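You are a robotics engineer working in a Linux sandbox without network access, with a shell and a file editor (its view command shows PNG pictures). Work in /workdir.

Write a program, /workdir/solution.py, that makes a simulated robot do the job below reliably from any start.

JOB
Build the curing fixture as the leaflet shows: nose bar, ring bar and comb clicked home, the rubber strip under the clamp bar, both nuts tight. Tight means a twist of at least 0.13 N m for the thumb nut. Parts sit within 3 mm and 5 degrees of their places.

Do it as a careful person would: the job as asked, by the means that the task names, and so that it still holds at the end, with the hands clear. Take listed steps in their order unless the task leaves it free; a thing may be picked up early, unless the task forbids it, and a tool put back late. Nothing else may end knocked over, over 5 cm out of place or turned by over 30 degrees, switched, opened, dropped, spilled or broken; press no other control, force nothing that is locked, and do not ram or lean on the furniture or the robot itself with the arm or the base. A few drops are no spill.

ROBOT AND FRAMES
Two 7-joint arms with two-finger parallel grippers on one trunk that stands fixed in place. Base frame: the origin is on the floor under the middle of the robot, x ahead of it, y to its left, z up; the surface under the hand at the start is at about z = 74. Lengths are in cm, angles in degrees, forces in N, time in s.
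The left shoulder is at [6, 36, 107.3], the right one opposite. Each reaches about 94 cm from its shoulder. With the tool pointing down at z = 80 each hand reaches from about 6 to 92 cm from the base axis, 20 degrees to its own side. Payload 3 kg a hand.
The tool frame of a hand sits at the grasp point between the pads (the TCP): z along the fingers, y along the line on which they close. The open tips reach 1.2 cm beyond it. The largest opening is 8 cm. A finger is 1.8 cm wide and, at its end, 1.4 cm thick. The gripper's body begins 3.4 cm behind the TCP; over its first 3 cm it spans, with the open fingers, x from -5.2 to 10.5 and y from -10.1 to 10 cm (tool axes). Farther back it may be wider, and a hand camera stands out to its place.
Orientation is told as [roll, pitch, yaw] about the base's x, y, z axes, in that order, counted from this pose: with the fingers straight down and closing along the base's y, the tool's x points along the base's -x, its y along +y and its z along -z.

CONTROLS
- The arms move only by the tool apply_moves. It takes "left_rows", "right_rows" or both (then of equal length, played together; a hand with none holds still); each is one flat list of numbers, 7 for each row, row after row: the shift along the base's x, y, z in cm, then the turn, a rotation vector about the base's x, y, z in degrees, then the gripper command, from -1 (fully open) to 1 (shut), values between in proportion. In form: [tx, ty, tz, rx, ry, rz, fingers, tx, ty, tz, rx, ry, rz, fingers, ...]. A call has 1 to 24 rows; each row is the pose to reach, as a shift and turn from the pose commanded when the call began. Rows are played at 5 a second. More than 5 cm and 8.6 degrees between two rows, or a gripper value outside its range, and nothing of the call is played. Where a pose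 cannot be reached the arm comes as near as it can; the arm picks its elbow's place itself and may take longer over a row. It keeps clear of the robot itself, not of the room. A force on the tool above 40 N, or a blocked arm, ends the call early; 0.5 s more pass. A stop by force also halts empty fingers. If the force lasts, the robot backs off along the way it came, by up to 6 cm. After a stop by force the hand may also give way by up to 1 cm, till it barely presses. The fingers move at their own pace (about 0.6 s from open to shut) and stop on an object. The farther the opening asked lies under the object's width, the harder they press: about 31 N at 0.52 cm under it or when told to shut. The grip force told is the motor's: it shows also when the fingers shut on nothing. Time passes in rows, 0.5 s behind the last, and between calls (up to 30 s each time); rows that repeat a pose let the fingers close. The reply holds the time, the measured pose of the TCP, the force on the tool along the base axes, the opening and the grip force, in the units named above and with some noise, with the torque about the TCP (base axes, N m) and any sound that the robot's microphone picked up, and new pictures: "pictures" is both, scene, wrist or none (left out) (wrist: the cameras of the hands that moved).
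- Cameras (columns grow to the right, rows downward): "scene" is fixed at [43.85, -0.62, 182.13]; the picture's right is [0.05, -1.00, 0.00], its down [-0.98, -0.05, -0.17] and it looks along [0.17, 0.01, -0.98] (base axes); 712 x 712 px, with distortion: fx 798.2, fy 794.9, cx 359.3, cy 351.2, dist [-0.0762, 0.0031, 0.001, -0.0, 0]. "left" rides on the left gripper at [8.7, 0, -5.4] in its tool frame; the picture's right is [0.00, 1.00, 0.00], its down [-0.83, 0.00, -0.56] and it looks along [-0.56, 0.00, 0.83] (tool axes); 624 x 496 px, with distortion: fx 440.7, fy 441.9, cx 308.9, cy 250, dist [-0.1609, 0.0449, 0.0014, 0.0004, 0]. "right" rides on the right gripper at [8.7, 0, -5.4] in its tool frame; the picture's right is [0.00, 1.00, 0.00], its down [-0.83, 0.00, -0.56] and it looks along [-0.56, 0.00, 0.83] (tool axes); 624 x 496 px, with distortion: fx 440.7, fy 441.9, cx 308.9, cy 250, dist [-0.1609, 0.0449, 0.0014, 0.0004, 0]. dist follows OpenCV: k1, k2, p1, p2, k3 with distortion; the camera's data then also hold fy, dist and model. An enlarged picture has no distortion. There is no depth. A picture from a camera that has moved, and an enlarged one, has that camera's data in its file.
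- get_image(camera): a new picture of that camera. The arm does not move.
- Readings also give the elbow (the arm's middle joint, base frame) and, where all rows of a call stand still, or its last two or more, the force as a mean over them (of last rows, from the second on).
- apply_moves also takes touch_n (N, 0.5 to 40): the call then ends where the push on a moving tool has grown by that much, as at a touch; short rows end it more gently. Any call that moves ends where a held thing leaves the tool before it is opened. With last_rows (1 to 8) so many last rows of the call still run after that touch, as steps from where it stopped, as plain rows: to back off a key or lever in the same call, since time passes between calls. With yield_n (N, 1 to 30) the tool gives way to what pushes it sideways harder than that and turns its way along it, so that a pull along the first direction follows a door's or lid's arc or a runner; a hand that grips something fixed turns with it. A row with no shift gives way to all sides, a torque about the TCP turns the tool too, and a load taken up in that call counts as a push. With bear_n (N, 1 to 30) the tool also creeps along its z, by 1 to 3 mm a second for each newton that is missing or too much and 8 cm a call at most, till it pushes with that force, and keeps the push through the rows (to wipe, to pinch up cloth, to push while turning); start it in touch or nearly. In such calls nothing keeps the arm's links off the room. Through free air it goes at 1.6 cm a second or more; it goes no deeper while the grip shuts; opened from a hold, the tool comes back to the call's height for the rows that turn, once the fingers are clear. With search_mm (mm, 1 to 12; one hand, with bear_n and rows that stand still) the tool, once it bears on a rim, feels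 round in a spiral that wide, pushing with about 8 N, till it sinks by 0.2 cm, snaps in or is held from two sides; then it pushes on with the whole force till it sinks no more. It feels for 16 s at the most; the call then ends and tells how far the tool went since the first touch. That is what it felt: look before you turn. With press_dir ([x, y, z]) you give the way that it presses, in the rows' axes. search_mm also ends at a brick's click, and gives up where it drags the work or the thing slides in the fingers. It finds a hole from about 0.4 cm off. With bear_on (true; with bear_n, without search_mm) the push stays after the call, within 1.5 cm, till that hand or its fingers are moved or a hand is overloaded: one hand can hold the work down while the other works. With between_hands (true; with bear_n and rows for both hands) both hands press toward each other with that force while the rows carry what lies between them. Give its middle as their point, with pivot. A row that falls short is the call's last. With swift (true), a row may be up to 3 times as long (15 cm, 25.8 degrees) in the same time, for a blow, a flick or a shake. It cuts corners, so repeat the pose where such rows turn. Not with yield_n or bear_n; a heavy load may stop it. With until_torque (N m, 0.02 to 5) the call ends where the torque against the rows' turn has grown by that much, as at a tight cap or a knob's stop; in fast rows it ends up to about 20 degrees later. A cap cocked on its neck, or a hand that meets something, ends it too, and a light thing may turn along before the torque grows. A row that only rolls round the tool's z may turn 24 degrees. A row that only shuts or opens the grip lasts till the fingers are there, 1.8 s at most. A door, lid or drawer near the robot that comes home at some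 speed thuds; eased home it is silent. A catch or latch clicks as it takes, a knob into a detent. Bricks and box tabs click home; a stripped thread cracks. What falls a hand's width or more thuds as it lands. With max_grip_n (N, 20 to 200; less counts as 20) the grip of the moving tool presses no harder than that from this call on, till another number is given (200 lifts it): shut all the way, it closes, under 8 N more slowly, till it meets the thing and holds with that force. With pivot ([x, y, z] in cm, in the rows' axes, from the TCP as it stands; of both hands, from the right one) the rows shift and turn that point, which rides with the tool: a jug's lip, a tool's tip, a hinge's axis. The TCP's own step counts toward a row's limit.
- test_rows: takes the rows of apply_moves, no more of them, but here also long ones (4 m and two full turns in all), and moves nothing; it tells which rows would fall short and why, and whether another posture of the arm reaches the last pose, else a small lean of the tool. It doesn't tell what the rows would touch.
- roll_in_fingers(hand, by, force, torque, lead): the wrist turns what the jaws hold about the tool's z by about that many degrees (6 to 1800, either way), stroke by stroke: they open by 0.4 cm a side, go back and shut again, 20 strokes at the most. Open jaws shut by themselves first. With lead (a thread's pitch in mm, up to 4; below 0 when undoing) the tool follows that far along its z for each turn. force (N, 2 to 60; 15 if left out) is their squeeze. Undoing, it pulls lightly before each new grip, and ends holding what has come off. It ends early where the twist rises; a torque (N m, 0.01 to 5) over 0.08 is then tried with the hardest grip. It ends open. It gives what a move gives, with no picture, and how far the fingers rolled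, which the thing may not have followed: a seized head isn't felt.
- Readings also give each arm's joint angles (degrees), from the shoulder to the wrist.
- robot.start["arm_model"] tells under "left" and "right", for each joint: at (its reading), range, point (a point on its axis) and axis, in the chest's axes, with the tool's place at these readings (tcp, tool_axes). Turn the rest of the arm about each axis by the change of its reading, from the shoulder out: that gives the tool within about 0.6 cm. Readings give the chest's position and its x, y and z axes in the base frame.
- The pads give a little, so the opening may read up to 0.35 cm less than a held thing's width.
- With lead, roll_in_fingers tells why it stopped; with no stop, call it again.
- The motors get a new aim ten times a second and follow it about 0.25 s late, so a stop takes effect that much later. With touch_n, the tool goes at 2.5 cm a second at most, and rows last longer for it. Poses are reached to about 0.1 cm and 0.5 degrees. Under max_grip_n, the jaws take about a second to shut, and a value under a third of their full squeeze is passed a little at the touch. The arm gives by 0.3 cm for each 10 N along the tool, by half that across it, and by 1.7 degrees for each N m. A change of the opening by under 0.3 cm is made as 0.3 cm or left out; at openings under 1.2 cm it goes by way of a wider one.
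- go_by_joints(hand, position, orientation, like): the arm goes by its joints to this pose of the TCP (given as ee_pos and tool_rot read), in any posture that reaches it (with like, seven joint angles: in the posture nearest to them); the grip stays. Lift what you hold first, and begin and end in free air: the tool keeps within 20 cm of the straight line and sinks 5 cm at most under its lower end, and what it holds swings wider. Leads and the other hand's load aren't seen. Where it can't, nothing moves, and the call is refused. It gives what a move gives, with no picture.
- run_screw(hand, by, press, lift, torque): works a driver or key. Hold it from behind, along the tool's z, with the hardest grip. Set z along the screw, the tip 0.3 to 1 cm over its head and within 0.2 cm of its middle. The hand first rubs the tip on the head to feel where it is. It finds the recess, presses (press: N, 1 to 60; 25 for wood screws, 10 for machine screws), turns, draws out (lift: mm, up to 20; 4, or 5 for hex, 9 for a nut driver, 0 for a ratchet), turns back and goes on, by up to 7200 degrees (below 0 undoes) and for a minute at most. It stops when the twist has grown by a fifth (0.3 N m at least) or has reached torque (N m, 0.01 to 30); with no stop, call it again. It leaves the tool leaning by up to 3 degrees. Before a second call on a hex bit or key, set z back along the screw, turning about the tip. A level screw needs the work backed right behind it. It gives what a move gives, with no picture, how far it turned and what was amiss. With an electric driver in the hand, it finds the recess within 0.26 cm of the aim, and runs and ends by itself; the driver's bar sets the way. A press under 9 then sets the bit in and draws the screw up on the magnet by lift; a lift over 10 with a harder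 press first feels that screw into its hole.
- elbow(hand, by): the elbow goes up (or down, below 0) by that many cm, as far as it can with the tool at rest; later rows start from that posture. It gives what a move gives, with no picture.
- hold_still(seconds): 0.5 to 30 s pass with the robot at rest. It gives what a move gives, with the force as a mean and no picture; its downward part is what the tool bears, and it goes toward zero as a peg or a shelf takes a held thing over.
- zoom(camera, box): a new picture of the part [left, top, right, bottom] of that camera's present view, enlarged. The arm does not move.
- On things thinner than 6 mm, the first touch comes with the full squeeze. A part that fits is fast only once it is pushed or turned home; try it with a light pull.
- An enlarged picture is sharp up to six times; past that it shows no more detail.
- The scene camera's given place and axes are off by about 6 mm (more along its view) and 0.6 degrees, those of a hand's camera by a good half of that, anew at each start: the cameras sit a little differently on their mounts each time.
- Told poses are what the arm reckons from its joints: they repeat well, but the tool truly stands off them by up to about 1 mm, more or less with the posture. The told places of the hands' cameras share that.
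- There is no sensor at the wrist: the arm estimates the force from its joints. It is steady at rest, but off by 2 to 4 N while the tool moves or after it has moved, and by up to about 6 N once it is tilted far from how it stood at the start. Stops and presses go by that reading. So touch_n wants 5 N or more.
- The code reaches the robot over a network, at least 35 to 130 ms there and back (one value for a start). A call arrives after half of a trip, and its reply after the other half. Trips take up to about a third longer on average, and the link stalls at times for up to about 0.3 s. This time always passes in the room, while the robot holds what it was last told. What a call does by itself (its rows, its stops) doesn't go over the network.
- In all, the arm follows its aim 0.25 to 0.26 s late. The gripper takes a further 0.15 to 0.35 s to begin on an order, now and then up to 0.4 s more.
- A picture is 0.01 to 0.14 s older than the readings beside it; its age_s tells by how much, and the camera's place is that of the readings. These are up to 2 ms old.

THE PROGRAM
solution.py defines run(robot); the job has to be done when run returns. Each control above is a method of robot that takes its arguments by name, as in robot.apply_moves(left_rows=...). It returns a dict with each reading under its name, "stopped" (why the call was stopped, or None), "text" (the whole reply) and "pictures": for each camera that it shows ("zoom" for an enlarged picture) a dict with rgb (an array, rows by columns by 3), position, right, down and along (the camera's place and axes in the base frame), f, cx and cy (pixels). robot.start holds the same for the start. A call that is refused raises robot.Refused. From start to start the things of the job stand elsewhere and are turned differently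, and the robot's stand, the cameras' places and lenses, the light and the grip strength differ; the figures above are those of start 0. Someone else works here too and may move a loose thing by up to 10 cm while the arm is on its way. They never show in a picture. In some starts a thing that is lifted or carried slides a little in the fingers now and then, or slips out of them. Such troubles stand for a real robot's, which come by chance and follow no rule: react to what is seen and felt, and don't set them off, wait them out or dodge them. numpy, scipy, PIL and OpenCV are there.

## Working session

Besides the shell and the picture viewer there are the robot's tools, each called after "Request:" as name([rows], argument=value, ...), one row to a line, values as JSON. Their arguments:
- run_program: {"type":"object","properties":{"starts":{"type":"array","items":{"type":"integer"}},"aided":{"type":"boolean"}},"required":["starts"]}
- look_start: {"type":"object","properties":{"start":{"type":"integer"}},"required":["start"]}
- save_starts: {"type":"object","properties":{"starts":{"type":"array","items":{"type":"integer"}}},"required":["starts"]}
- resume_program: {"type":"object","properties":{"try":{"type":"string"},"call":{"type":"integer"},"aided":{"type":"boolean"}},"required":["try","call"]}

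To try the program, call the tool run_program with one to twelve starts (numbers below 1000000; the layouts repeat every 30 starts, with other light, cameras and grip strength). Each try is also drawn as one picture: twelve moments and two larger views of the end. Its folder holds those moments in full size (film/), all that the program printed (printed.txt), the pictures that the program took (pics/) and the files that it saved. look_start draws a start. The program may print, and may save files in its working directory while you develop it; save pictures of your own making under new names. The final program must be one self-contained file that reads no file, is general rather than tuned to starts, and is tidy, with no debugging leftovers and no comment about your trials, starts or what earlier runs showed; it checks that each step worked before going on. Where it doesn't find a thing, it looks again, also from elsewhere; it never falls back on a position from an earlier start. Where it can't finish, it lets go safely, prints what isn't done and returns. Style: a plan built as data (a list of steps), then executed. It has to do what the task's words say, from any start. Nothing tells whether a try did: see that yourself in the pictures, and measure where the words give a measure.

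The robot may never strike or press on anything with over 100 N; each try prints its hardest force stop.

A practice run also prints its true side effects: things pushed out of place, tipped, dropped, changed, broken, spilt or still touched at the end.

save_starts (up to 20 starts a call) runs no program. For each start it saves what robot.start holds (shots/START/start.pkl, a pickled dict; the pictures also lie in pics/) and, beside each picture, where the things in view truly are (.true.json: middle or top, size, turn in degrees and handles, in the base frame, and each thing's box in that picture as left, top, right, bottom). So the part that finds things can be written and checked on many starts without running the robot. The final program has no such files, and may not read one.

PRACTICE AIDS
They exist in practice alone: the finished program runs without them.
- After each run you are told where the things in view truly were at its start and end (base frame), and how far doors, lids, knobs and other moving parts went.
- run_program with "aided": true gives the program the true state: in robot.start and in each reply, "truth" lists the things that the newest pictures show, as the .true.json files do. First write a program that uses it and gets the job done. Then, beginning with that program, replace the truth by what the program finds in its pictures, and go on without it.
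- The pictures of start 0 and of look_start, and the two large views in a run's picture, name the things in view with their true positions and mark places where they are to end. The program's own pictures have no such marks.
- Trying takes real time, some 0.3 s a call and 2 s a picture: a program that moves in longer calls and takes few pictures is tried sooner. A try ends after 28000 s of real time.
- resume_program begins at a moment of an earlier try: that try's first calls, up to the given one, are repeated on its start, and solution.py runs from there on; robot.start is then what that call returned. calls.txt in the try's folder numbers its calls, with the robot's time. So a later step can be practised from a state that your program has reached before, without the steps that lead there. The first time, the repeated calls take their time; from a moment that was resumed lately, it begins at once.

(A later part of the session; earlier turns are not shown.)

Request:
run_program(starts=[347,348,349,350,351,352,353,354,355,356,357,358])

```text
start 347: the program ran to its end; ended at 1146 s after 600 calls; force stops 0; side effects: none; picture: runs/068_start347/film.png
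truly, at the start (base frame, cm): fixture plate middle [61.1, 2.6, 76.6], turned -176.0 degrees; rubber strip middle [57.5, 19.2, 74.4], turned 28.0 degrees; clamp bar middle [63.0, 25.9, 74.4], turned 10.0 degrees; slotted nose bar middle [42.6, 22.1, 74.4], turned -147.0 degrees; brass ring bar middle [41.2, 8.0, 74.4], turned -75.0 degrees; cord comb middle [53.4, -11.2, 74.5], turned -13.0 degrees; thumb nut middle [61.9, -8.7, 74.7], turned -65.0 degrees; thumb nut middle [51.8, 1.3, 74.7], turned 78.0 degrees; blue connector middle [59.0, 48.0, 77.2], turned -90.0 degrees; beige connector middle [59.0, 51.2, 77.2], turned -90.0 degrees; blue connector middle [59.0, 54.4, 77.2], turned -90.0 degrees; teal connector middle [59.0, 57.6, 77.2], turned -90.0 degrees; connector rack middle [59.0, 56.0, 74.8], turned -90.0 degrees; beige connector middle [59.0, 60.8, 77.2], turned -90.0 degrees; holder knob middle [68.5, 60.0, 75.4], turned -90.0 degrees; teal connector middle [59.0, 64.0, 77.2], turned -90.0 degrees
truly, at the end (base frame, cm): fixture plate middle [53.6, 4.0, 76.6], turned 179.0 degrees; rubber strip middle [53.8, 8.7, 77.1], turned 179.0 degrees; clamp bar middle [53.7, 8.7, 77.9], turned -1.0 degrees; slotted nose bar middle [53.6, -0.8, 77.2], turned 179.0 degrees; brass ring bar middle [53.6, 2.4, 77.2], turned 179.0 degrees; cord comb middle [53.7, 5.4, 77.7], turned -1.0 degrees; thumb nut middle [49.5, 8.8, 79.0], turned 112.0 degrees; thumb nut middle [57.9, 8.6, 79.0], turned 73.0 degrees; blue connector middle [59.0, 48.0, 77.2], turned -90.0 degrees; beige connector middle [59.0, 51.2, 77.2], turned -90.0 degrees; blue connector middle [59.0, 54.4, 77.2], turned -90.0 degrees; teal connector middle [59.0, 57.6, 77.2], turned -90.0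 degrees; connector rack middle [59.0, 56.0, 74.8], turned -90.0 degrees; beige connector middle [59.0, 60.8, 77.2], turned -90.0 degrees; holder knob middle [68.5, 60.0, 75.4], turned -90.0 degrees; teal connector middle [59.0, 64.0, 77.2], turned -90.0 degrees
[57s #35]   the thumb nut slipped out of the right hand
[194s #102]   the nose bar slipped out of the right hand
[496s #308]   the thumb nut slipped out of the right hand
[1146s #600] The fixture is built.

start 348: the program ran to its end; ended at 1091 s after 597 calls; force stops 1, the hardest at 40 N; side effects: none; picture: runs/068_start348/film.png
truly, at the start (base frame, cm): fixture plate middle [59.5, 4.7, 76.6], turned 62.0 degrees; rubber strip middle [60.1, 28.4, 74.4], turned 126.0 degrees; clamp bar middle [75.4, 26.4, 74.4], turned 157.0 degrees; slotted nose bar middle [46.2, 1.2, 74.4], turned 77.0 degrees; brass ring bar middle [63.1, 18.6, 74.4], turned -161.0 degrees; cord comb middle [55.3, -12.6, 74.5], turned 19.0 degrees; thumb nut middle [43.8, 18.5, 74.7], turned -77.0 degrees; thumb nut middle [62.7, -17.5, 74.7], turned -161.0 degrees; blue connector middle [59.0, 43.0, 77.2], turned -90.0 degrees; beige connector middle [59.0, 46.2, 77.2], turned -90.0 degrees; blue connector middle [59.0, 49.4, 77.2], turned -90.0 degrees; teal connector middle [59.0, 52.6, 77.2], turned -90.0 degrees; connector rack middle [59.0, 51.0, 74.8], turned -90.0 degrees; beige connector middle [59.0, 55.8, 77.2], turned -90.0 degrees; teal connector middle [59.0, 59.0, 77.2], turned -90.0 degrees; leaflet middle [84.2, -1.7, 87.3], turned -101.0 degrees
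truly, at the end (base frame, cm): fixture plate middle [48.9, 1.2, 76.6], turned 176.0 degrees; rubber strip middle [49.2, 5.9, 77.1], turned 176.0 degrees; clamp bar middle [49.2, 5.8, 77.9], turned 176.0 degrees; slotted nose bar middle [48.5, -3.6, 77.2], turned -4.0 degrees; brass ring bar middle [48.7, -0.4, 77.2], turned 176.0 degrees; cord comb middle [49.0, 2.6, 77.7], turned -4.0 degrees; thumb nut middle [53.4, 5.6, 79.0], turned 77.0 degrees; thumb nut middle [45.0, 6.2, 79.0], turned 107.0 degrees; blue connector middle [59.0, 43.0, 77.2], turned -90.0 degrees; beige connector middle [59.0, 46.2, 77.2], turned -90.0 degrees; blue connector middle [59.0, 49.4, 77.2], turned -90.0 degrees; teal connector middle [59.0, 52.6, 77.2], turned -90.0 degrees; connector rack middle [59.0, 51.0, 74.8], turned -90.0 degrees; beige connector middle [59.0, 55.8, 77.2], turned -90.0 degrees
[226s #145]   the left arm was stopped: stopped in row 1 (left hand): the force on the tool passed its limit at 40 N (the readings are from after the stop); the commanded pose is now the measured one
[1091s #597] The fixture is built.

start 349: the program ran to its end; ended at 1122 s after 606 calls; force stops 0; side effects: none; picture: runs/068_start349/film.png
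truly, at the start (base frame, cm): fixture plate middle [78.0, -4.4, 76.6], turned -75.0 degrees; rubber strip middle [56.8, 0.1, 74.4], turned 114.0 degrees; clamp bar middle [79.5, 14.4, 74.4], turned -139.0 degrees; slotted nose bar middle [80.0, -23.7, 74.4], turned -147.0 degrees; brass ring bar middle [65.3, 8.9, 74.4], turned 77.0 degrees; cord comb middle [57.8, -14.2, 74.5], turned -66.0 degrees; thumb nut middle [63.5, -21.7, 74.7], turned -80.0 degrees; thumb nut middle [65.5, -7.1, 74.7], turned -33.0 degrees; blue connector middle [74.0, 38.0, 77.2], turned -90.0 degrees; beige connector middle [74.0, 41.2, 77.2], turned -90.0 degrees; blue connector middle [74.0, 44.4, 77.2], turned -90.0 degrees
truly, at the end (base frame, cm): fixture plate middle [49.5, 3.2, 76.6], turned 179.0 degrees; rubber strip middle [49.5, 8.0, 77.1], turned 0.0 degrees; clamp bar middle [49.5, 7.9, 77.9], turned 0.0 degrees; slotted nose bar middle [49.4, -1.6, 77.2], turned 179.0 degrees; brass ring bar middle [49.5, 1.6, 77.2], turned 179.0 degrees; cord comb middle [49.5, 4.6, 77.7], turned 179.0 degrees; thumb nut middle [45.3, 8.0, 79.0], turned -156.0 degrees; thumb nut middle [53.7, 7.9, 79.0], turned -168.0 degrees; blue connector middle [74.0, 38.0, 77.2], turned -90.0 degrees; beige connector middle [74.0, 41.2, 77.2], turned -90.0 degrees; blue connector middle [74.0, 44.4, 77.2], turned -90.0 degrees; teal connector middle [74.0, 47.6, 77.2], turned -90.0 degrees; beige connector middle [74.0, 50.8, 77.2], turned -90.0 degrees; connector rack middle [74.0, 46.0, 74.8], turned -90.0 degrees; teal connector middle [74.0, 54.0, 77.2], turned -90.0 degrees; holder knob middle [83.5, 50.0, 75.4], turned -90.0 degrees
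[90s #52]   the plate slipped out of the right hand
[187s #98]   the right hand shut to 0.0 cm on a part of 2.0 cm
[1122s #606] The fixture is built.

start 350: the program ran to its end; ended at 1138 s after 622 calls; force stops 0; side effects: none; picture: runs/068_start350/film.png
truly, at the start (base frame, cm): fixture plate middle [63.1, -3.1, 76.6], turned -70.0 degrees; rubber strip middle [68.2, -19.6, 74.4], turned 45.0 degrees; clamp bar middle [72.5, 14.3, 74.4], turned 54.0 degrees; slotted nose bar middle [78.9, -18.6, 74.4], turned -134.0 degrees; brass ring bar middle [50.8, 0.1, 74.4], turned -102.0 degrees; cord comb middle [80.7, -5.8, 74.5], turned 59.0 degrees; thumb nut middle [74.5, 0.6, 74.7], turned -154.0 degrees; thumb nut middle [80.4, 4.3, 74.7], turned -85.0 degrees; blue connector middle [74.0, 38.0, 77.2], turned -90.0 degrees
truly, at the end (base frame, cm): fixture plate middle [49.7, -0.7, 76.6], turned 178.0 degrees; rubber strip middle [49.9, 4.0, 77.1], turned -2.0 degrees; clamp bar middle [50.0, 4.0, 77.9], turned 178.0 degrees; slotted nose bar middle [49.6, -5.5, 77.2], turned 178.0 degrees; brass ring bar middle [49.7, -2.3, 77.2], turned 178.0 degrees; cord comb middle [49.8, 0.7, 77.7], turned -2.0 degrees; thumb nut middle [54.1, 3.8, 79.0], turned 119.0 degrees; thumb nut middle [45.7, 4.2, 79.0], turned 133.0 degrees; blue connector middle [74.0, 38.0, 77.2], turned -90.0 degrees; beige connector middle [74.0, 41.2, 77.2], turned -90.0 degrees; blue connector middle [74.0, 44.4, 77.2], turned -90.0 degrees; teal connector middle [74.0, 47.6, 77.2], turned -90.0 degrees; connector rack middle [74.0, 46.0, 74.8], turned -90.0 degrees; holder knob middle [83.5, 50.0, 75.4], turned -90.0 degrees
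[213s #145]  push comb ('comb', array([-2.57,  1.56]), '', 'right', '(80.80,-6.24,74.55 h58.8)', '(78.24,-4.69,74.55 h58.8)')
[1138s #622] The fixture is built.

start 351: the program ran to its end; ended at 1033 s after 557 calls; force stops 0; side effects: none; picture: runs/068_start351/film.png
truly, at the start (base frame, cm): fixture plate middle [63.1, -3.9, 76.6], turned 108.0 degrees; rubber strip middle [63.7, 11.8, 74.4], turned 2.0 degrees; clamp bar middle [76.5, 12.5, 74.4], turned -80.0 degrees; slotted nose bar middle [64.6, -28.0, 74.4], turned -149.0 degrees; brass ring bar middle [68.4, 20.3, 74.4], turned -135.0 degrees; cord comb middle [77.5, -15.7, 74.5], turned 133.0 degrees; thumb nut middle [74.7, -5.9, 74.7], turned 7.0 degrees; thumb nut middle [67.2, -15.1, 74.7], turned -77.0 degrees; blue connector middle [74.0, 38.0, 77.2], turned -90.0 degrees; beige connector middle [74.0, 41.2, 77.2], turned -90.0 degrees; blue connector middle [74.0, 44.4, 77.2], turned -90.0 degrees; teal connector middle [74.0, 47.6, 77.2], turned -90.0 degrees; connector rack middle [74.0, 46.0, 74.8], turned -90.0 degrees; beige connector middle [74.0, 50.8, 77.2], turned -90.0 degrees; teal connector middle [74.0, 54.0, 77.2], turned -90.0 degrees; holder knob middle [83.5, 50.0, 75.4], turned -90.0 degrees
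truly, at the end (base frame, cm): fixture plate middle [49.0, -1.6, 76.6], turned -9.0 degrees; rubber strip middle [48.2, -6.2, 77.1], turned -9.0 degrees; clamp bar middle [48.2, -6.2, 77.9], turned -9.0 degrees; slotted nose bar middle [49.8, 3.1, 77.2], turned 171.0 degrees; brass ring bar middle [49.2, 0.0, 77.2], turned -9.0 degrees; cord comb middle [48.8, -3.0, 77.7], turned -9.0 degrees; thumb nut middle [52.4, -6.9, 79.0], turned -163.0 degrees; thumb nut middle [44.1, -5.5, 79.0], turned -98.0 degrees; connector rack middle [74.0, 46.0, 74.8], turned -90.0 degrees
[1033s #557] The fixture is built.

start 352: the program ran to its end; ended at 1077 s after 579 calls; force stops 0; side effects: none; picture: runs/068_start352/film.png
truly, at the start (base frame, cm): fixture plate middle [47.4, -18.8, 76.6], turned -102.0 degrees; rubber strip middle [59.2, -16.2, 74.4], turned -107.0 degrees; clamp bar middle [35.9, -1.4, 74.4], turned 56.0 degrees; slotted nose bar middle [57.9, 9.0, 74.4], turned -98.0 degrees; brass ring bar middle [54.7, 20.9, 74.4], turned 54.0 degrees; cord comb middle [50.0, 2.0, 74.5], turned -69.0 degrees; thumb nut middle [44.7, -6.2, 74.7], turned 49.0 degrees; thumb nut middle [60.2, -2.2, 74.7], turned 151.0 degrees; blue connector middle [59.0, 33.0, 77.2], turned -90.0 degrees; beige connector middle [59.0, 36.2, 77.2], turned -90.0 degrees; blue connector middle [59.0, 39.4, 77.2], turned -90.0 degrees; leaflet middle [86.1, -5.6, 87.3], turned -97.0 degrees; teal connector middle [59.0, 42.6, 77.2], turned -90.0 degrees; connector rack middle [59.0, 41.0, 74.8], turned -90.0 degrees; holder knob middle [68.5, 45.0, 75.4], turned -90.0 degrees; beige connector middle [59.0, 45.8, 77.2], turned -90.0 degrees
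truly, at the end (base frame, cm): fixture plate middle [47.5, 4.4, 76.6], turned 178.0 degrees; rubber strip middle [47.6, 9.1, 77.1], turned -2.0 degrees; clamp bar middle [47.6, 9.1, 77.9], turned 178.0 degrees; slotted nose bar middle [47.3, -0.4, 77.2], turned 178.0 degrees; brass ring bar middle [47.4, 2.8, 77.2], turned -2.0 degrees; cord comb middle [47.6, 5.8, 77.7], turned -2.0 degrees; thumb nut middle [51.9, 8.9, 79.0], turned 2.0 degrees; thumb nut middle [43.5, 9.2, 79.0], turned 60.0 degrees; beige connector middle [59.0, 36.2, 77.2], turned -90.0 degrees; blue connector middle [59.0, 39.4, 77.2], turned -90.0 degrees; blue connector middle [59.0, 33.0, 77.2], turned -90.0 degrees; teal connector middle [59.0, 42.6, 77.2], turned -90.0 degrees; beige connector middle [59.0, 45.8, 77.2], turned -90.0 degrees; connector rack middle [59.0, 41.0, 74.8], turned -90.0 degrees; teal connector middle [59.0, 49.0, 77.2], turned -90.0 degrees
[1077s #579] The fixture is built.

start 353: the program ran to its end; ended at 988 s after 538 calls; force stops 0; side effects: none; picture: runs/068_start353/film.png
truly, at the start (base frame, cm): fixture plate middle [47.2, -0.8, 76.6], turned -95.0 degrees; rubber strip middle [53.5, 16.2, 74.4], turned 167.0 degrees; clamp bar middle [65.6, 27.0, 74.4], turned 91.0 degrees; slotted nose bar middle [60.3, -15.5, 74.4], turned 5.0 degrees; brass ring bar middle [43.0, 13.8, 74.4], turned -56.0 degrees; cord comb middle [59.4, 6.5, 74.5], turned -39.0 degrees; thumb nut middle [67.7, -7.9, 74.7], turned 95.0 degrees; thumb nut middle [59.9, -5.0, 74.7], turned 59.0 degrees; blue connector middle [59.0, 43.0, 77.2], turned -90.0 degrees; beige connector middle [59.0, 46.2, 77.2], turned -90.0 degrees; leaflet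 middle [84.0, -0.9, 87.3], turned -88.0 degrees; blue connector middle [59.0, 49.4, 77.2], turned -90.0 degrees; teal connector middle [59.0, 52.6, 77.2], turned -90.0 degrees; connector rack middle [59.0, 51.0, 74.8], turned -90.0 degrees
truly, at the end (base frame, cm): fixture plate middle [46.1, -3.6, 76.6], turned 176.0 degrees; rubber strip middle [46.4, 1.1, 77.1], turned 176.0 degrees; clamp bar middle [46.4, 1.1, 77.9], turned 176.0 degrees; slotted nose bar middle [45.8, -8.4, 77.2], turned -4.0 degrees; brass ring bar middle [46.0, -5.2, 77.2], turned 176.0 degrees; cord comb middle [46.2, -2.2, 77.7], turned -4.0 degrees; thumb nut middle [42.3, 1.4, 79.0], turned 19.0 degrees; thumb nut middle [50.7, 0.8, 79.0], turned -103.0 degrees; blue connector middle [59.0, 43.0, 77.2], turned -90.0 degrees; beige connector middle [59.0, 46.2, 77.2], turned -90.0 degrees; blue connector middle [59.0, 49.4, 77.2], turned -90.0 degrees; teal connector middle [59.0, 52.6, 77.2], turned -90.0 degrees; connector rack middle [59.0, 51.0, 74.8], turned -90.0 degrees
[988s #538] The fixture is built.

start 354: the program ran to its end; ended at 1015 s after 565 calls; force stops 0; side effects: none; picture: runs/068_start354/film.png
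truly, at the start (base frame, cm): fixture plate middle [45.7, 0.0, 76.6], turned 47.0 degrees; rubber strip middle [68.3, 0.7, 74.4], turned 87.0 degrees; clamp bar middle [70.0, 30.6, 74.4], turned 39.0 degrees; slotted nose bar middle [54.3, -12.7, 74.4], turned -154.0 degrees; brass ring bar middle [54.4, 16.5, 74.4], turned 16.0 degrees; cord comb middle [59.4, -19.8, 74.5], turned -162.0 degrees; thumb nut middle [56.8, 0.9, 74.7], turned 96.0 degrees; thumb nut middle [42.5, -12.9, 74.7], turned -116.0 degrees; blue connector middle [59.0, 43.0, 77.2], turned -90.0 degrees; beige connector middle [59.0, 46.2, 77.2], turned -90.0 degrees; blue connector middle [59.0, 49.4, 77.2], turned -90.0 degrees; teal connector middle [59.0, 52.6, 77.2], turned -90.0 degrees; connector rack middle [59.0, 51.0, 74.8], turned -90.0 degrees; beige connector middle [59.0, 55.8, 77.2], turned -90.0 degrees; teal connector middle [59.0, 59.0, 77.2], turned -90.0 degrees; leaflet middle [86.0, 1.4, 87.3], turned -89.0 degrees
truly, at the end (base frame, cm): fixture plate middle [45.3, 1.9, 76.6], turned -13.0 degrees; rubber strip middle [44.1, -2.7, 77.1], turned 167.0 degrees; clamp bar middle [44.1, -2.7, 77.9], turned -13.0 degrees; slotted nose bar middle [46.3, 6.6, 77.2], turned -13.0 degrees; brass ring bar middle [45.6, 3.5, 77.2], turned -13.0 degrees; cord comb middle [44.9, 0.5, 77.7], turned 167.0 degrees; thumb nut middle [48.3, -3.6, 79.0], turned -31.0 degrees; thumb nut middle [40.1, -1.7, 79.0], turned 83.0 degrees; connector rack middle [59.0, 51.0, 74.8], turned -90.0 degrees
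[292s #197]  push rubber strip ('rubber strip', array([-5.99,  0.33]), '', 'left', '(67.95,0.96,74.40 h86.8)', '(61.96,1.29,74.40 h86.8)')
[1015s #565] The fixture is built.

start 355: the program ran to its end; ended at 1164 s after 637 calls; force stops 0; side effects: none; picture: runs/068_start355/film.png
truly, at the start (base frame, cm): fixture plate middle [49.7, -16.7, 76.6], turned -14.0 degrees; rubber strip middle [66.2, -10.6, 74.4], turned 179.0 degrees; clamp bar middle [56.6, -3.3, 74.4], turned -168.0 degrees; slotted nose bar middle [64.0, -30.6, 74.4], turned 54.0 degrees; brass ring bar middle [66.0, 7.2, 74.4], turned 70.0 degrees; cord comb middle [53.4, 8.3, 74.5], turned -144.0 degrees; thumb nut middle [48.4, -36.0, 74.7], turned 177.0 degrees; thumb nut middle [59.2, -15.4, 74.7], turned -147.0 degrees; leaflet middle [85.0, -13.3, 87.3], turned -96.0 degrees
truly, at the end (base frame, cm): fixture plate middle [46.0, -7.6, 76.6], turned -10.0 degrees; rubber strip middle [45.2, -12.3, 77.1], turned 170.0 degrees; clamp bar middle [45.2, -12.2, 77.9], turned 170.0 degrees; slotted nose bar middle [46.8, -2.9, 77.2], turned -10.0 degrees; brass ring bar middle [46.3, -6.0, 77.2], turned -10.0 degrees; cord comb middle [45.7, -9.0, 77.7], turned 170.0 degrees; thumb nut middle [49.3, -13.0, 79.0], turned 30.0 degrees; thumb nut middle [41.0, -11.5, 79.0], turned -149.0 degrees; leaflet middle [85.0, -13.3, 87.3], turned -96.0 degrees
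[200s #126]   the ring bar slipped out of the left hand
[412s #269]   the right hand shut to 0.0 cm on a part of 1.6 cm
[1164s #637] The fixture is built.

start 356: the program ran to its end; ended at 1053 s after 584 calls; force stops 0; side effects: none; picture: runs/068_start356/film.png
truly, at the start (base frame, cm): fixture plate middle [67.5, 1.0, 76.6], turned -90.0 degrees; rubber strip middle [72.6, 24.9, 74.4], turned 63.0 degrees; clamp bar middle [80.6, 25.3, 74.4], turned 119.0 degrees; slotted nose bar middle [46.3, -0.2, 74.4], turned 119.0 degrees; brass ring bar middle [79.2, 8.1, 74.4], turned -63.0 degrees; cord comb middle [65.8, -18.1, 74.5], turned 52.0 degrees; thumb nut middle [65.8, 14.4, 74.7], turned 172.0 degrees; thumb nut middle [66.4, -10.9, 74.7], turned -119.0 degrees; leaflet middle [95.0, -5.3, 87.3], turned -87.0 degrees; blue connector middle [69.0, 43.0, 77.2], turned -90.0 degrees; beige connector middle [69.0, 46.2, 77.2], turned -90.0 degrees; blue connector middle [69.0, 49.4, 77.2], turned -90.0 degrees; teal connector middle [69.0, 52.6, 77.2], turned -90.0 degrees; connector rack middle [69.0, 51.0, 74.8], turned -90.0 degrees
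truly, at the end (base frame, cm): fixture plate middle [47.9, -0.9, 76.6], turned -10.0 degrees; rubber strip middle [47.2, -5.6, 77.1], turned 170.0 degrees; clamp bar middle [47.2, -5.6, 77.9], turned 171.0 degrees; slotted nose bar middle [48.7, 3.8, 77.2], turned 170.0 degrees; brass ring bar middle [48.2, 0.7, 77.2], turned -10.0 degrees; cord comb middle [47.7, -2.3, 77.7], turned -10.0 degrees; thumb nut middle [43.0, -4.9, 79.0], turned 17.0 degrees; thumb nut middle [51.3, -6.3, 79.0], turned 60.0 degrees
[181s #115]  push ring bar ('ring bar', array([-5.35, -2.72]), '', 'left', '(79.01,8.08,74.45 h117.0)', '(73.66,5.36,74.45 h117.0)')
[1053s #584] The fixture is built.

start 357: the program ran to its end; ended at 1107 s after 582 calls; force stops 0; side effects: none; picture: runs/068_start357/film.png
truly, at the start (base frame, cm): fixture plate middle [61.7, -3.3, 76.6], turned 38.0 degrees; rubber strip middle [38.9, 0.4, 74.4], turned -27.0 degrees; clamp bar middle [67.7, 9.5, 74.4], turned -8.0 degrees; slotted nose bar middle [42.9, 9.6, 74.4], turned -19.0 degrees; brass ring bar middle [43.2, -8.6, 74.4], turned 22.0 degrees; cord comb middle [50.1, -3.3, 74.5], turned -92.0 degrees; thumb nut middle [67.6, -20.9, 74.7], turned 93.0 degrees; thumb nut middle [50.1, -26.5, 74.7], turned -116.0 degrees; blue connector middle [59.0, 38.0, 77.2], turned -90.0 degrees; beige connector middle [59.0, 41.2, 77.2], turned -90.0 degrees; connector rack middle [59.0, 46.0, 74.8], turned -90.0 degrees; leaflet middle [86.9, -8.7, 87.3], turned -91.0 degrees
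truly, at the end (base frame, cm): fixture plate middle [48.4, 9.0, 76.6], turned 179.0 degrees; rubber strip middle [48.6, 13.7, 77.1], turned -2.0 degrees; clamp bar middle [48.5, 13.7, 77.9], turned -2.0 degrees; slotted nose bar middle [48.3, 4.2, 77.2], turned 179.0 degrees; brass ring bar middle [48.3, 7.4, 77.2], turned 179.0 degrees; cord comb middle [48.4, 10.4, 77.7], turned -1.0 degrees; thumb nut middle [44.3, 13.8, 79.0], turned 29.0 degrees; thumb nut middle [52.7, 13.6, 79.0], turned 119.0 degrees; blue connector middle [59.0, 38.0, 77.2], turned -90.0 degrees; beige connector middle [59.0, 41.2, 77.2], turned -90.0 degrees; blue connector middle [59.0, 44.4, 77.2], turned -90.0 degrees; teal connector middle [59.0, 47.6, 77.2], turned -90.0 degrees; beige connector middle [59.0, 50.8, 77.2], turned -90.0 degrees; connector rack middle [59.0, 46.0, 74.8], turned -90.0 degrees; teal connector middle [59.0, 54.0, 77.2], turned -90.0 degrees; holder knob middle [68.5, 50.0, 75.4], turned -90.0 degrees
[56s #32]   the left hand shut to 0.0 cm on a part of 1.8 cm
[1107s #582] The fixture is built.

start 358: the program ran to its end; ended at 1082 s after 580 calls; force stops 0; side effects: none; picture: runs/068_start358/film.png
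truly, at the start (base frame, cm): fixture plate middle [56.9, -0.4, 76.6], turned 105.0 degrees; rubber strip middle [44.9, 17.7, 74.4], turned -94.0 degrees; clamp bar middle [71.6, 12.8, 74.4], turned 57.0 degrees; slotted nose bar middle [45.1, -11.9, 74.4], turned 158.0 degrees; brass ring bar middle [72.4, 4.6, 74.4], turned 179.0 degrees; cord comb middle [48.3, -22.8, 74.5], turned 85.0 degrees; thumb nut middle [72.5, -10.3, 74.7], turned 157.0 degrees; thumb nut middle [60.7, -15.3, 74.7], turned -11.0 degrees; leaflet middle [89.4, -13.3, 87.3], turned -90.0 degrees; blue connector middle [64.0, 38.0, 77.2], turned -90.0 degrees; beige connector middle [64.0, 41.2, 77.2], turned -90.0 degrees; blue connector middle [64.0, 44.4, 77.2], turned -90.0 degrees; teal connector middle [64.0, 47.6, 77.2], turned -90.0 degrees; connector rack middle [64.0, 46.0, 74.8], turned -90.0 degrees; beige connector middle [64.0, 50.8, 77.2], turned -90.0 degrees; teal connector middle [64.0, 54.0, 77.2], turned -90.0 degrees
truly, at the end (base frame, cm): fixture plate middle [48.9, -0.1, 76.6], turned -180.0 degrees; rubber strip middle [48.9, 4.7, 77.1], turned -180.0 degrees; clamp bar middle [48.9, 4.6, 77.9], turned -180.0 degrees; slotted nose bar middle [48.9, -4.9, 77.2], turned -180.0 degrees; brass ring bar middle [48.9, -1.7, 77.2], turned -180.0 degrees; cord comb middle [48.9, 1.3, 77.7], turned 0.0 degrees; thumb nut middle [44.6, 4.6, 79.0], turned 102.0 degrees; thumb nut middle [53.0, 4.6, 79.0], turned -120.0 degrees; blue connector middle [64.0, 38.0, 77.2], turned -90.0 degrees; connector rack middle [64.0, 46.0, 74.8], turned -90.0 degrees; leaflet middle [89.4, -13.3, 87.3], turned -90.0 degrees
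[1082s #580] The fixture is built.
```

```bash
cd /workdir; cat w/tw.py; python3 w/tw.py 068 | tail -20; grep -B12 -A14 "was stopped" runs/068_start348/log.txt | cut -c1-230
```

```text
import sys,glob,pickle,numpy as np
for d in sorted(glob.glob(f'/workdir/runs/{sys.argv[1]}*')):
    out=[]
    for f in sorted(glob.glob(d+'/twist*.pkl')):
        A=pickle.load(open(f,'rb'))
        rise=[r[i,1] for r in A[-2:] for i in range(1,len(r)) if r[i,0]-r[i-1,0]>.015]
        free=[t for r in A[:-3] for t in r[1:,1]]
        out.append(f"n{len(A)} g{A[-1][:,2].mean():.0f} rise {[round(float(np.max(r[:,0]-np.minimum.accumulate(r[:,0]))*100)) for r in A[-4:]]} T{np.mean(rise)-np.mean(free) if free and rise else np.nan:.2f}")
    print(d[-8:],' | '.join(out))
start347 n6 g33 rise [0, 2, 11, 11] T0.21 | n5 g33 rise [0, 2, 13, 11] T0.13 | n2 g33 rise [11, 11] Tnan
start348 n6 g42 rise [0, 1, 5, 10] T0.38 | n7 g42 rise [0, 0, 10, 10] T0.32 | n2 g42 rise [9, 10] Tnan
start349 n7 g36 rise [0, 0, 10, 10] T0.16 | n6 g36 rise [0, 1, 11, 10] T0.20 | n2 g36 rise [10, 10] Tnan
start350 n8 g32 rise [0, 0, 12, 12] T0.15 | n6 g32 rise [0, 0, 9, 7] T0.19 | n2 g32 rise [9, 12] Tnan
start351 n7 g35 rise [0, 3, 10, 10] T0.21 | n7 g35 rise [0, 4, 10, 10] T0.13 | n2 g35 rise [10, 10] Tnan
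start352 n6 g39 rise [0, 0, 9, 9] T0.23 | n6 g39 rise [0, 0, 9, 9] T0.24 | n2 g39 rise [9, 9] Tnan
start353 n6 g38 rise [0, 0, 7, 12] T0.33 | n7 g38 rise [0, 0, 12, 12] T0.29 | n2 g38 rise [12, 12] Tnan
start354 n6 g37 rise [0, 0, 7, 11] T0.31 | n6 g37 rise [0, 0, 11, 11] T0.22 | n2 g37 rise [11, 11] Tnan
start355 n6 g32 rise [0, 0, 12, 12] T0.24 | n8 g32 rise [0, 0, 12, 12] T0.19 | n2 g32 rise [12, 12] Tnan
start356 n6 g36 rise [0, 0, 11, 11] T0.22 | n7 g36 rise [0, 0, 11, 11] T0.20 | n2 g36 rise [11, 11] Tnan
start357 n5 g39 rise [0, 0, 5, 12] T0.32 | n7 g39 rise [0, 2, 12, 10] T0.29 | n2 g39 rise [12, 10] Tnan
start358 n8 g35 rise [0, 0, 10, 10] T0.22 | n7 g35 rise [0, 0, 10, 10] T0.13 | n2 g35 rise [10, 10] Tnan
  [206s #126] lower left (48.53,-0.05,78.51 h179.9) mouth 0.53
  [208s #127] apply_moves left {'bear_n': 10} pos [48.55, -0.05, 78.38] F [-2.9, 2.6, 7.9] w 1.09  snap 
  [208s #127] lowered to [-0.02 -0.    0.13  0.05  0.12  0.18]
  [210s #129] apply_moves left {} pos [48.55, -0.03, 78.58] F [-0.5, -1.1, -0.7] w 1.5  pop 
  [210s #129] note ring bar 0 0.00 (48.55,0.08,77.24 h-0.2) False
  [213s #132] sight plate 0 0.87 (48.60,1.51,76.70 h180.0) moved [-0.03  0.14  0.05] o015
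  [213s #132] seat ring bar foot 0.146 [0.95]
  [213s #132] step ended 
click the ring bar home
  [215s #134] sight plate 0 0.89 (48.58,1.51,76.70 h179.9) moved [-0.    0.01  0.05] o016
  [226s #145] apply_moves left {} pos [48.64, -0.13, 78.9] F [0.5, -1.1, 0.2] w 0.0   stopped in row 1 (left hand): the force on the tool passed its limit at 40 N (the readings
  [226s #145] bear_down left 33.0 0.2 [-0.07 -0.06 -0.05] [36.4, 30.0, 3.5, 124.2, -4.3, 25.8, 43.4] 26
  the left arm was stopped: stopped in row 1 (left hand): the force on the tool passed its limit at 40 N (the readings are from after the stop); the commanded pose is now the measured one
  [231s #147] look_over 49 2
  [235s #150] note plate 0 0.88 (48.62,1.47,76.70 h-179.9) True
  [245s #153] sight plate 0 0.91 (48.59,1.39,76.70 h179.8) moved [ 0.03  0.08 -0.28] o017
  [255s #163] bear_down right 33.0 34.7 [-0.03  0.08 -0.04] [45.6, 30.0, -5.0, 124.6, 5.9, 25.5, 36.0] 26
  [258s #166] sight plate 0 0.90 (48.58,1.36,76.70 h179.9) moved [-0.03  0.04  0.12] o018
  [267s #174] apply_moves right {} pos [48.54, -3.43, 78.89] F [-11.7, -7.0, 29.7] w 0.0  snap 
  [267s #174] bear_down right 33.0 29.7 [ 0.03  0.   -0.03] [43.0, 27.7, -5.0, 128.9, 6.0, 23.6, 33.2] 24
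  [268s #175] step ended 
stand the comb in its pocket
  [268s #175] approach comb  right [ 0.   0.   0.9  0.  -0.   0. ] open 3.2 -51 47.2
  [270s #177] sight comb 90 0.84 (55.27,-12.70,74.55 h18.6) moved [-0.14 -0.16 -0.43] o019
  [280s #184] take right comb w 1.7 pose [-0.03  0.01 -0.88 -0.    0.   -0.03] seen-pose [ 0.01  0.    0.   -0.03 -0.21 -0.02] True [0.81, 0.48, 0.46, 0.81] roll 90 stripes 0.0
  [285s #187] load comb True [0.8, 0.81] corr [ 0.09  0.07  0.01 -0.06  0.02 -0.04] o020
  [308s #203] take right comb w 1.01 pose [-0.11  0.06 -1.23  0.    0.   -0.19] seen-pose [-0.   -0.01  0.    0.06 -0.28 -0.07] True [0.81, 0.79, 0.86, 0.88] roll 0 stripes 1.0
```

```bash
cd /workdir; for s in 349 355 357; do grep -B4 -A6 "shut to" runs/068_start$s/log.txt | cut -c1-200; echo; done; grep -c search_mm runs/068*/log.txt
```

```text
  [175s #92] step ended 
lay the nose bar on its pins
  [175s #92] approach nose bar  right [ 0.  0.  1.  0. -0.  0.] open 3.4 -21 67.1
  [181s #94] sight nose bar 0 0.99 (80.00,-23.67,74.45 h32.9) moved [ 0.08  0.16 -0.13] o004
  the right hand shut to 0.0 cm on a part of 2.0 cm
  [191s #100] look_over 50 4
  [194s #103] note plate 0 0.89 (49.79,3.69,76.70 h-179.8) True
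  [194s #103] look_over 80 -24
  [205s #107] note nose bar 0 0.96 (78.29,-15.96,74.45 h168.4) True
  [205s #107] approach nose bar  right [  0.   0.   1.   0.  -0. 180.] open 3.4 -72 67.1
  [212s #109] sight nose bar 0 0.99 (78.13,-16.01,74.45 h168.4) moved [0.15 0.08 0.02] o005

  [402s #263] step ended 
lay the clamp bar on the strip
  [402s #263] approach clamp bar  right [ 0.    0.    1.05  0.   -0.    0.  ] open 3.0 -7 52.0
  [406s #265] sight clamp bar 0 1.00 (42.61,11.00,74.40 h90.0) moved [ 0.21  0.21 -0.08] o032
  the right hand shut to 0.0 cm on a part of 1.6 cm
  [419s #272] look_over 46 -8
  [422s #275] note plate 0 0.86 (46.32,-7.67,76.70 h-0.2) True
  [422s #276] note clamp bar 0 0.99 (37.64,13.93,74.40 h93.9) True
  [422s #276] approach clamp bar  right [ 0.    0.    1.05 -0.   -0.    0.  ] open 3.0 -9 51.5
  [431s #278] sight clamp bar 0 1.00 (37.41,13.91,74.40 h93.8) moved [-0.    0.23 -0.12] o033
  [439s #285] take right clamp bar w 1.48 pose [ 0.08  0.11 -1.09  0.    0.   -0.33] seen-pose [-0.04  0.01  0.1  -0.04 -0.25  0.07] True [0.95, 0.95, 0.58, 0.95] roll 0 stripes 0.0

stand the plate where both hands reach it
  [41s #25] site (54.80,-2.20,76.70 h0.0) ['comb']
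  [41s #25] approach comb  left [ -1.56   0.     1.09 -23.49   0.   178.46] open 3.2 -4 55.7
  [49s #28] sight comb -90 0.85 (50.17,-3.29,74.55 h88.1) moved [-0.24 -0.21 -0.09] o001
  the left hand shut to 0.0 cm on a part of 1.8 cm
  [63s #35] look_over 61 -3
  [66s #38] note plate 0 0.80 (61.17,-3.21,76.70 h37.3) True
  [66s #39] note comb -90 0.99 (50.80,-10.75,74.55 h87.0) True
  [66s #39] site (48.60,9.00,76.70 h0.0) ['nose bar']
  [66s #39] approach nose bar  right [ 0.  0.  1.  0. -0.  0.] open 3.4 65 51.2
  [82s #43] sight nose bar 0 1.00 (43.07,9.56,74.45 h159.9) moved [-0.24  0.16 -0.86] o002

runs/068_start347/log.txt:1
runs/068_start348/log.txt:0
runs/068_start349/log.txt:1
runs/068_start350/log.txt:0
runs/068_start351/log.txt:1
runs/068_start352/log.txt:1
runs/068_start353/log.txt:1
runs/068_start354/log.txt:1
runs/068_start355/log.txt:0
runs/068_start356/log.txt:1
runs/068_start357/log.txt:0
runs/068_start358/log.txt:0
```

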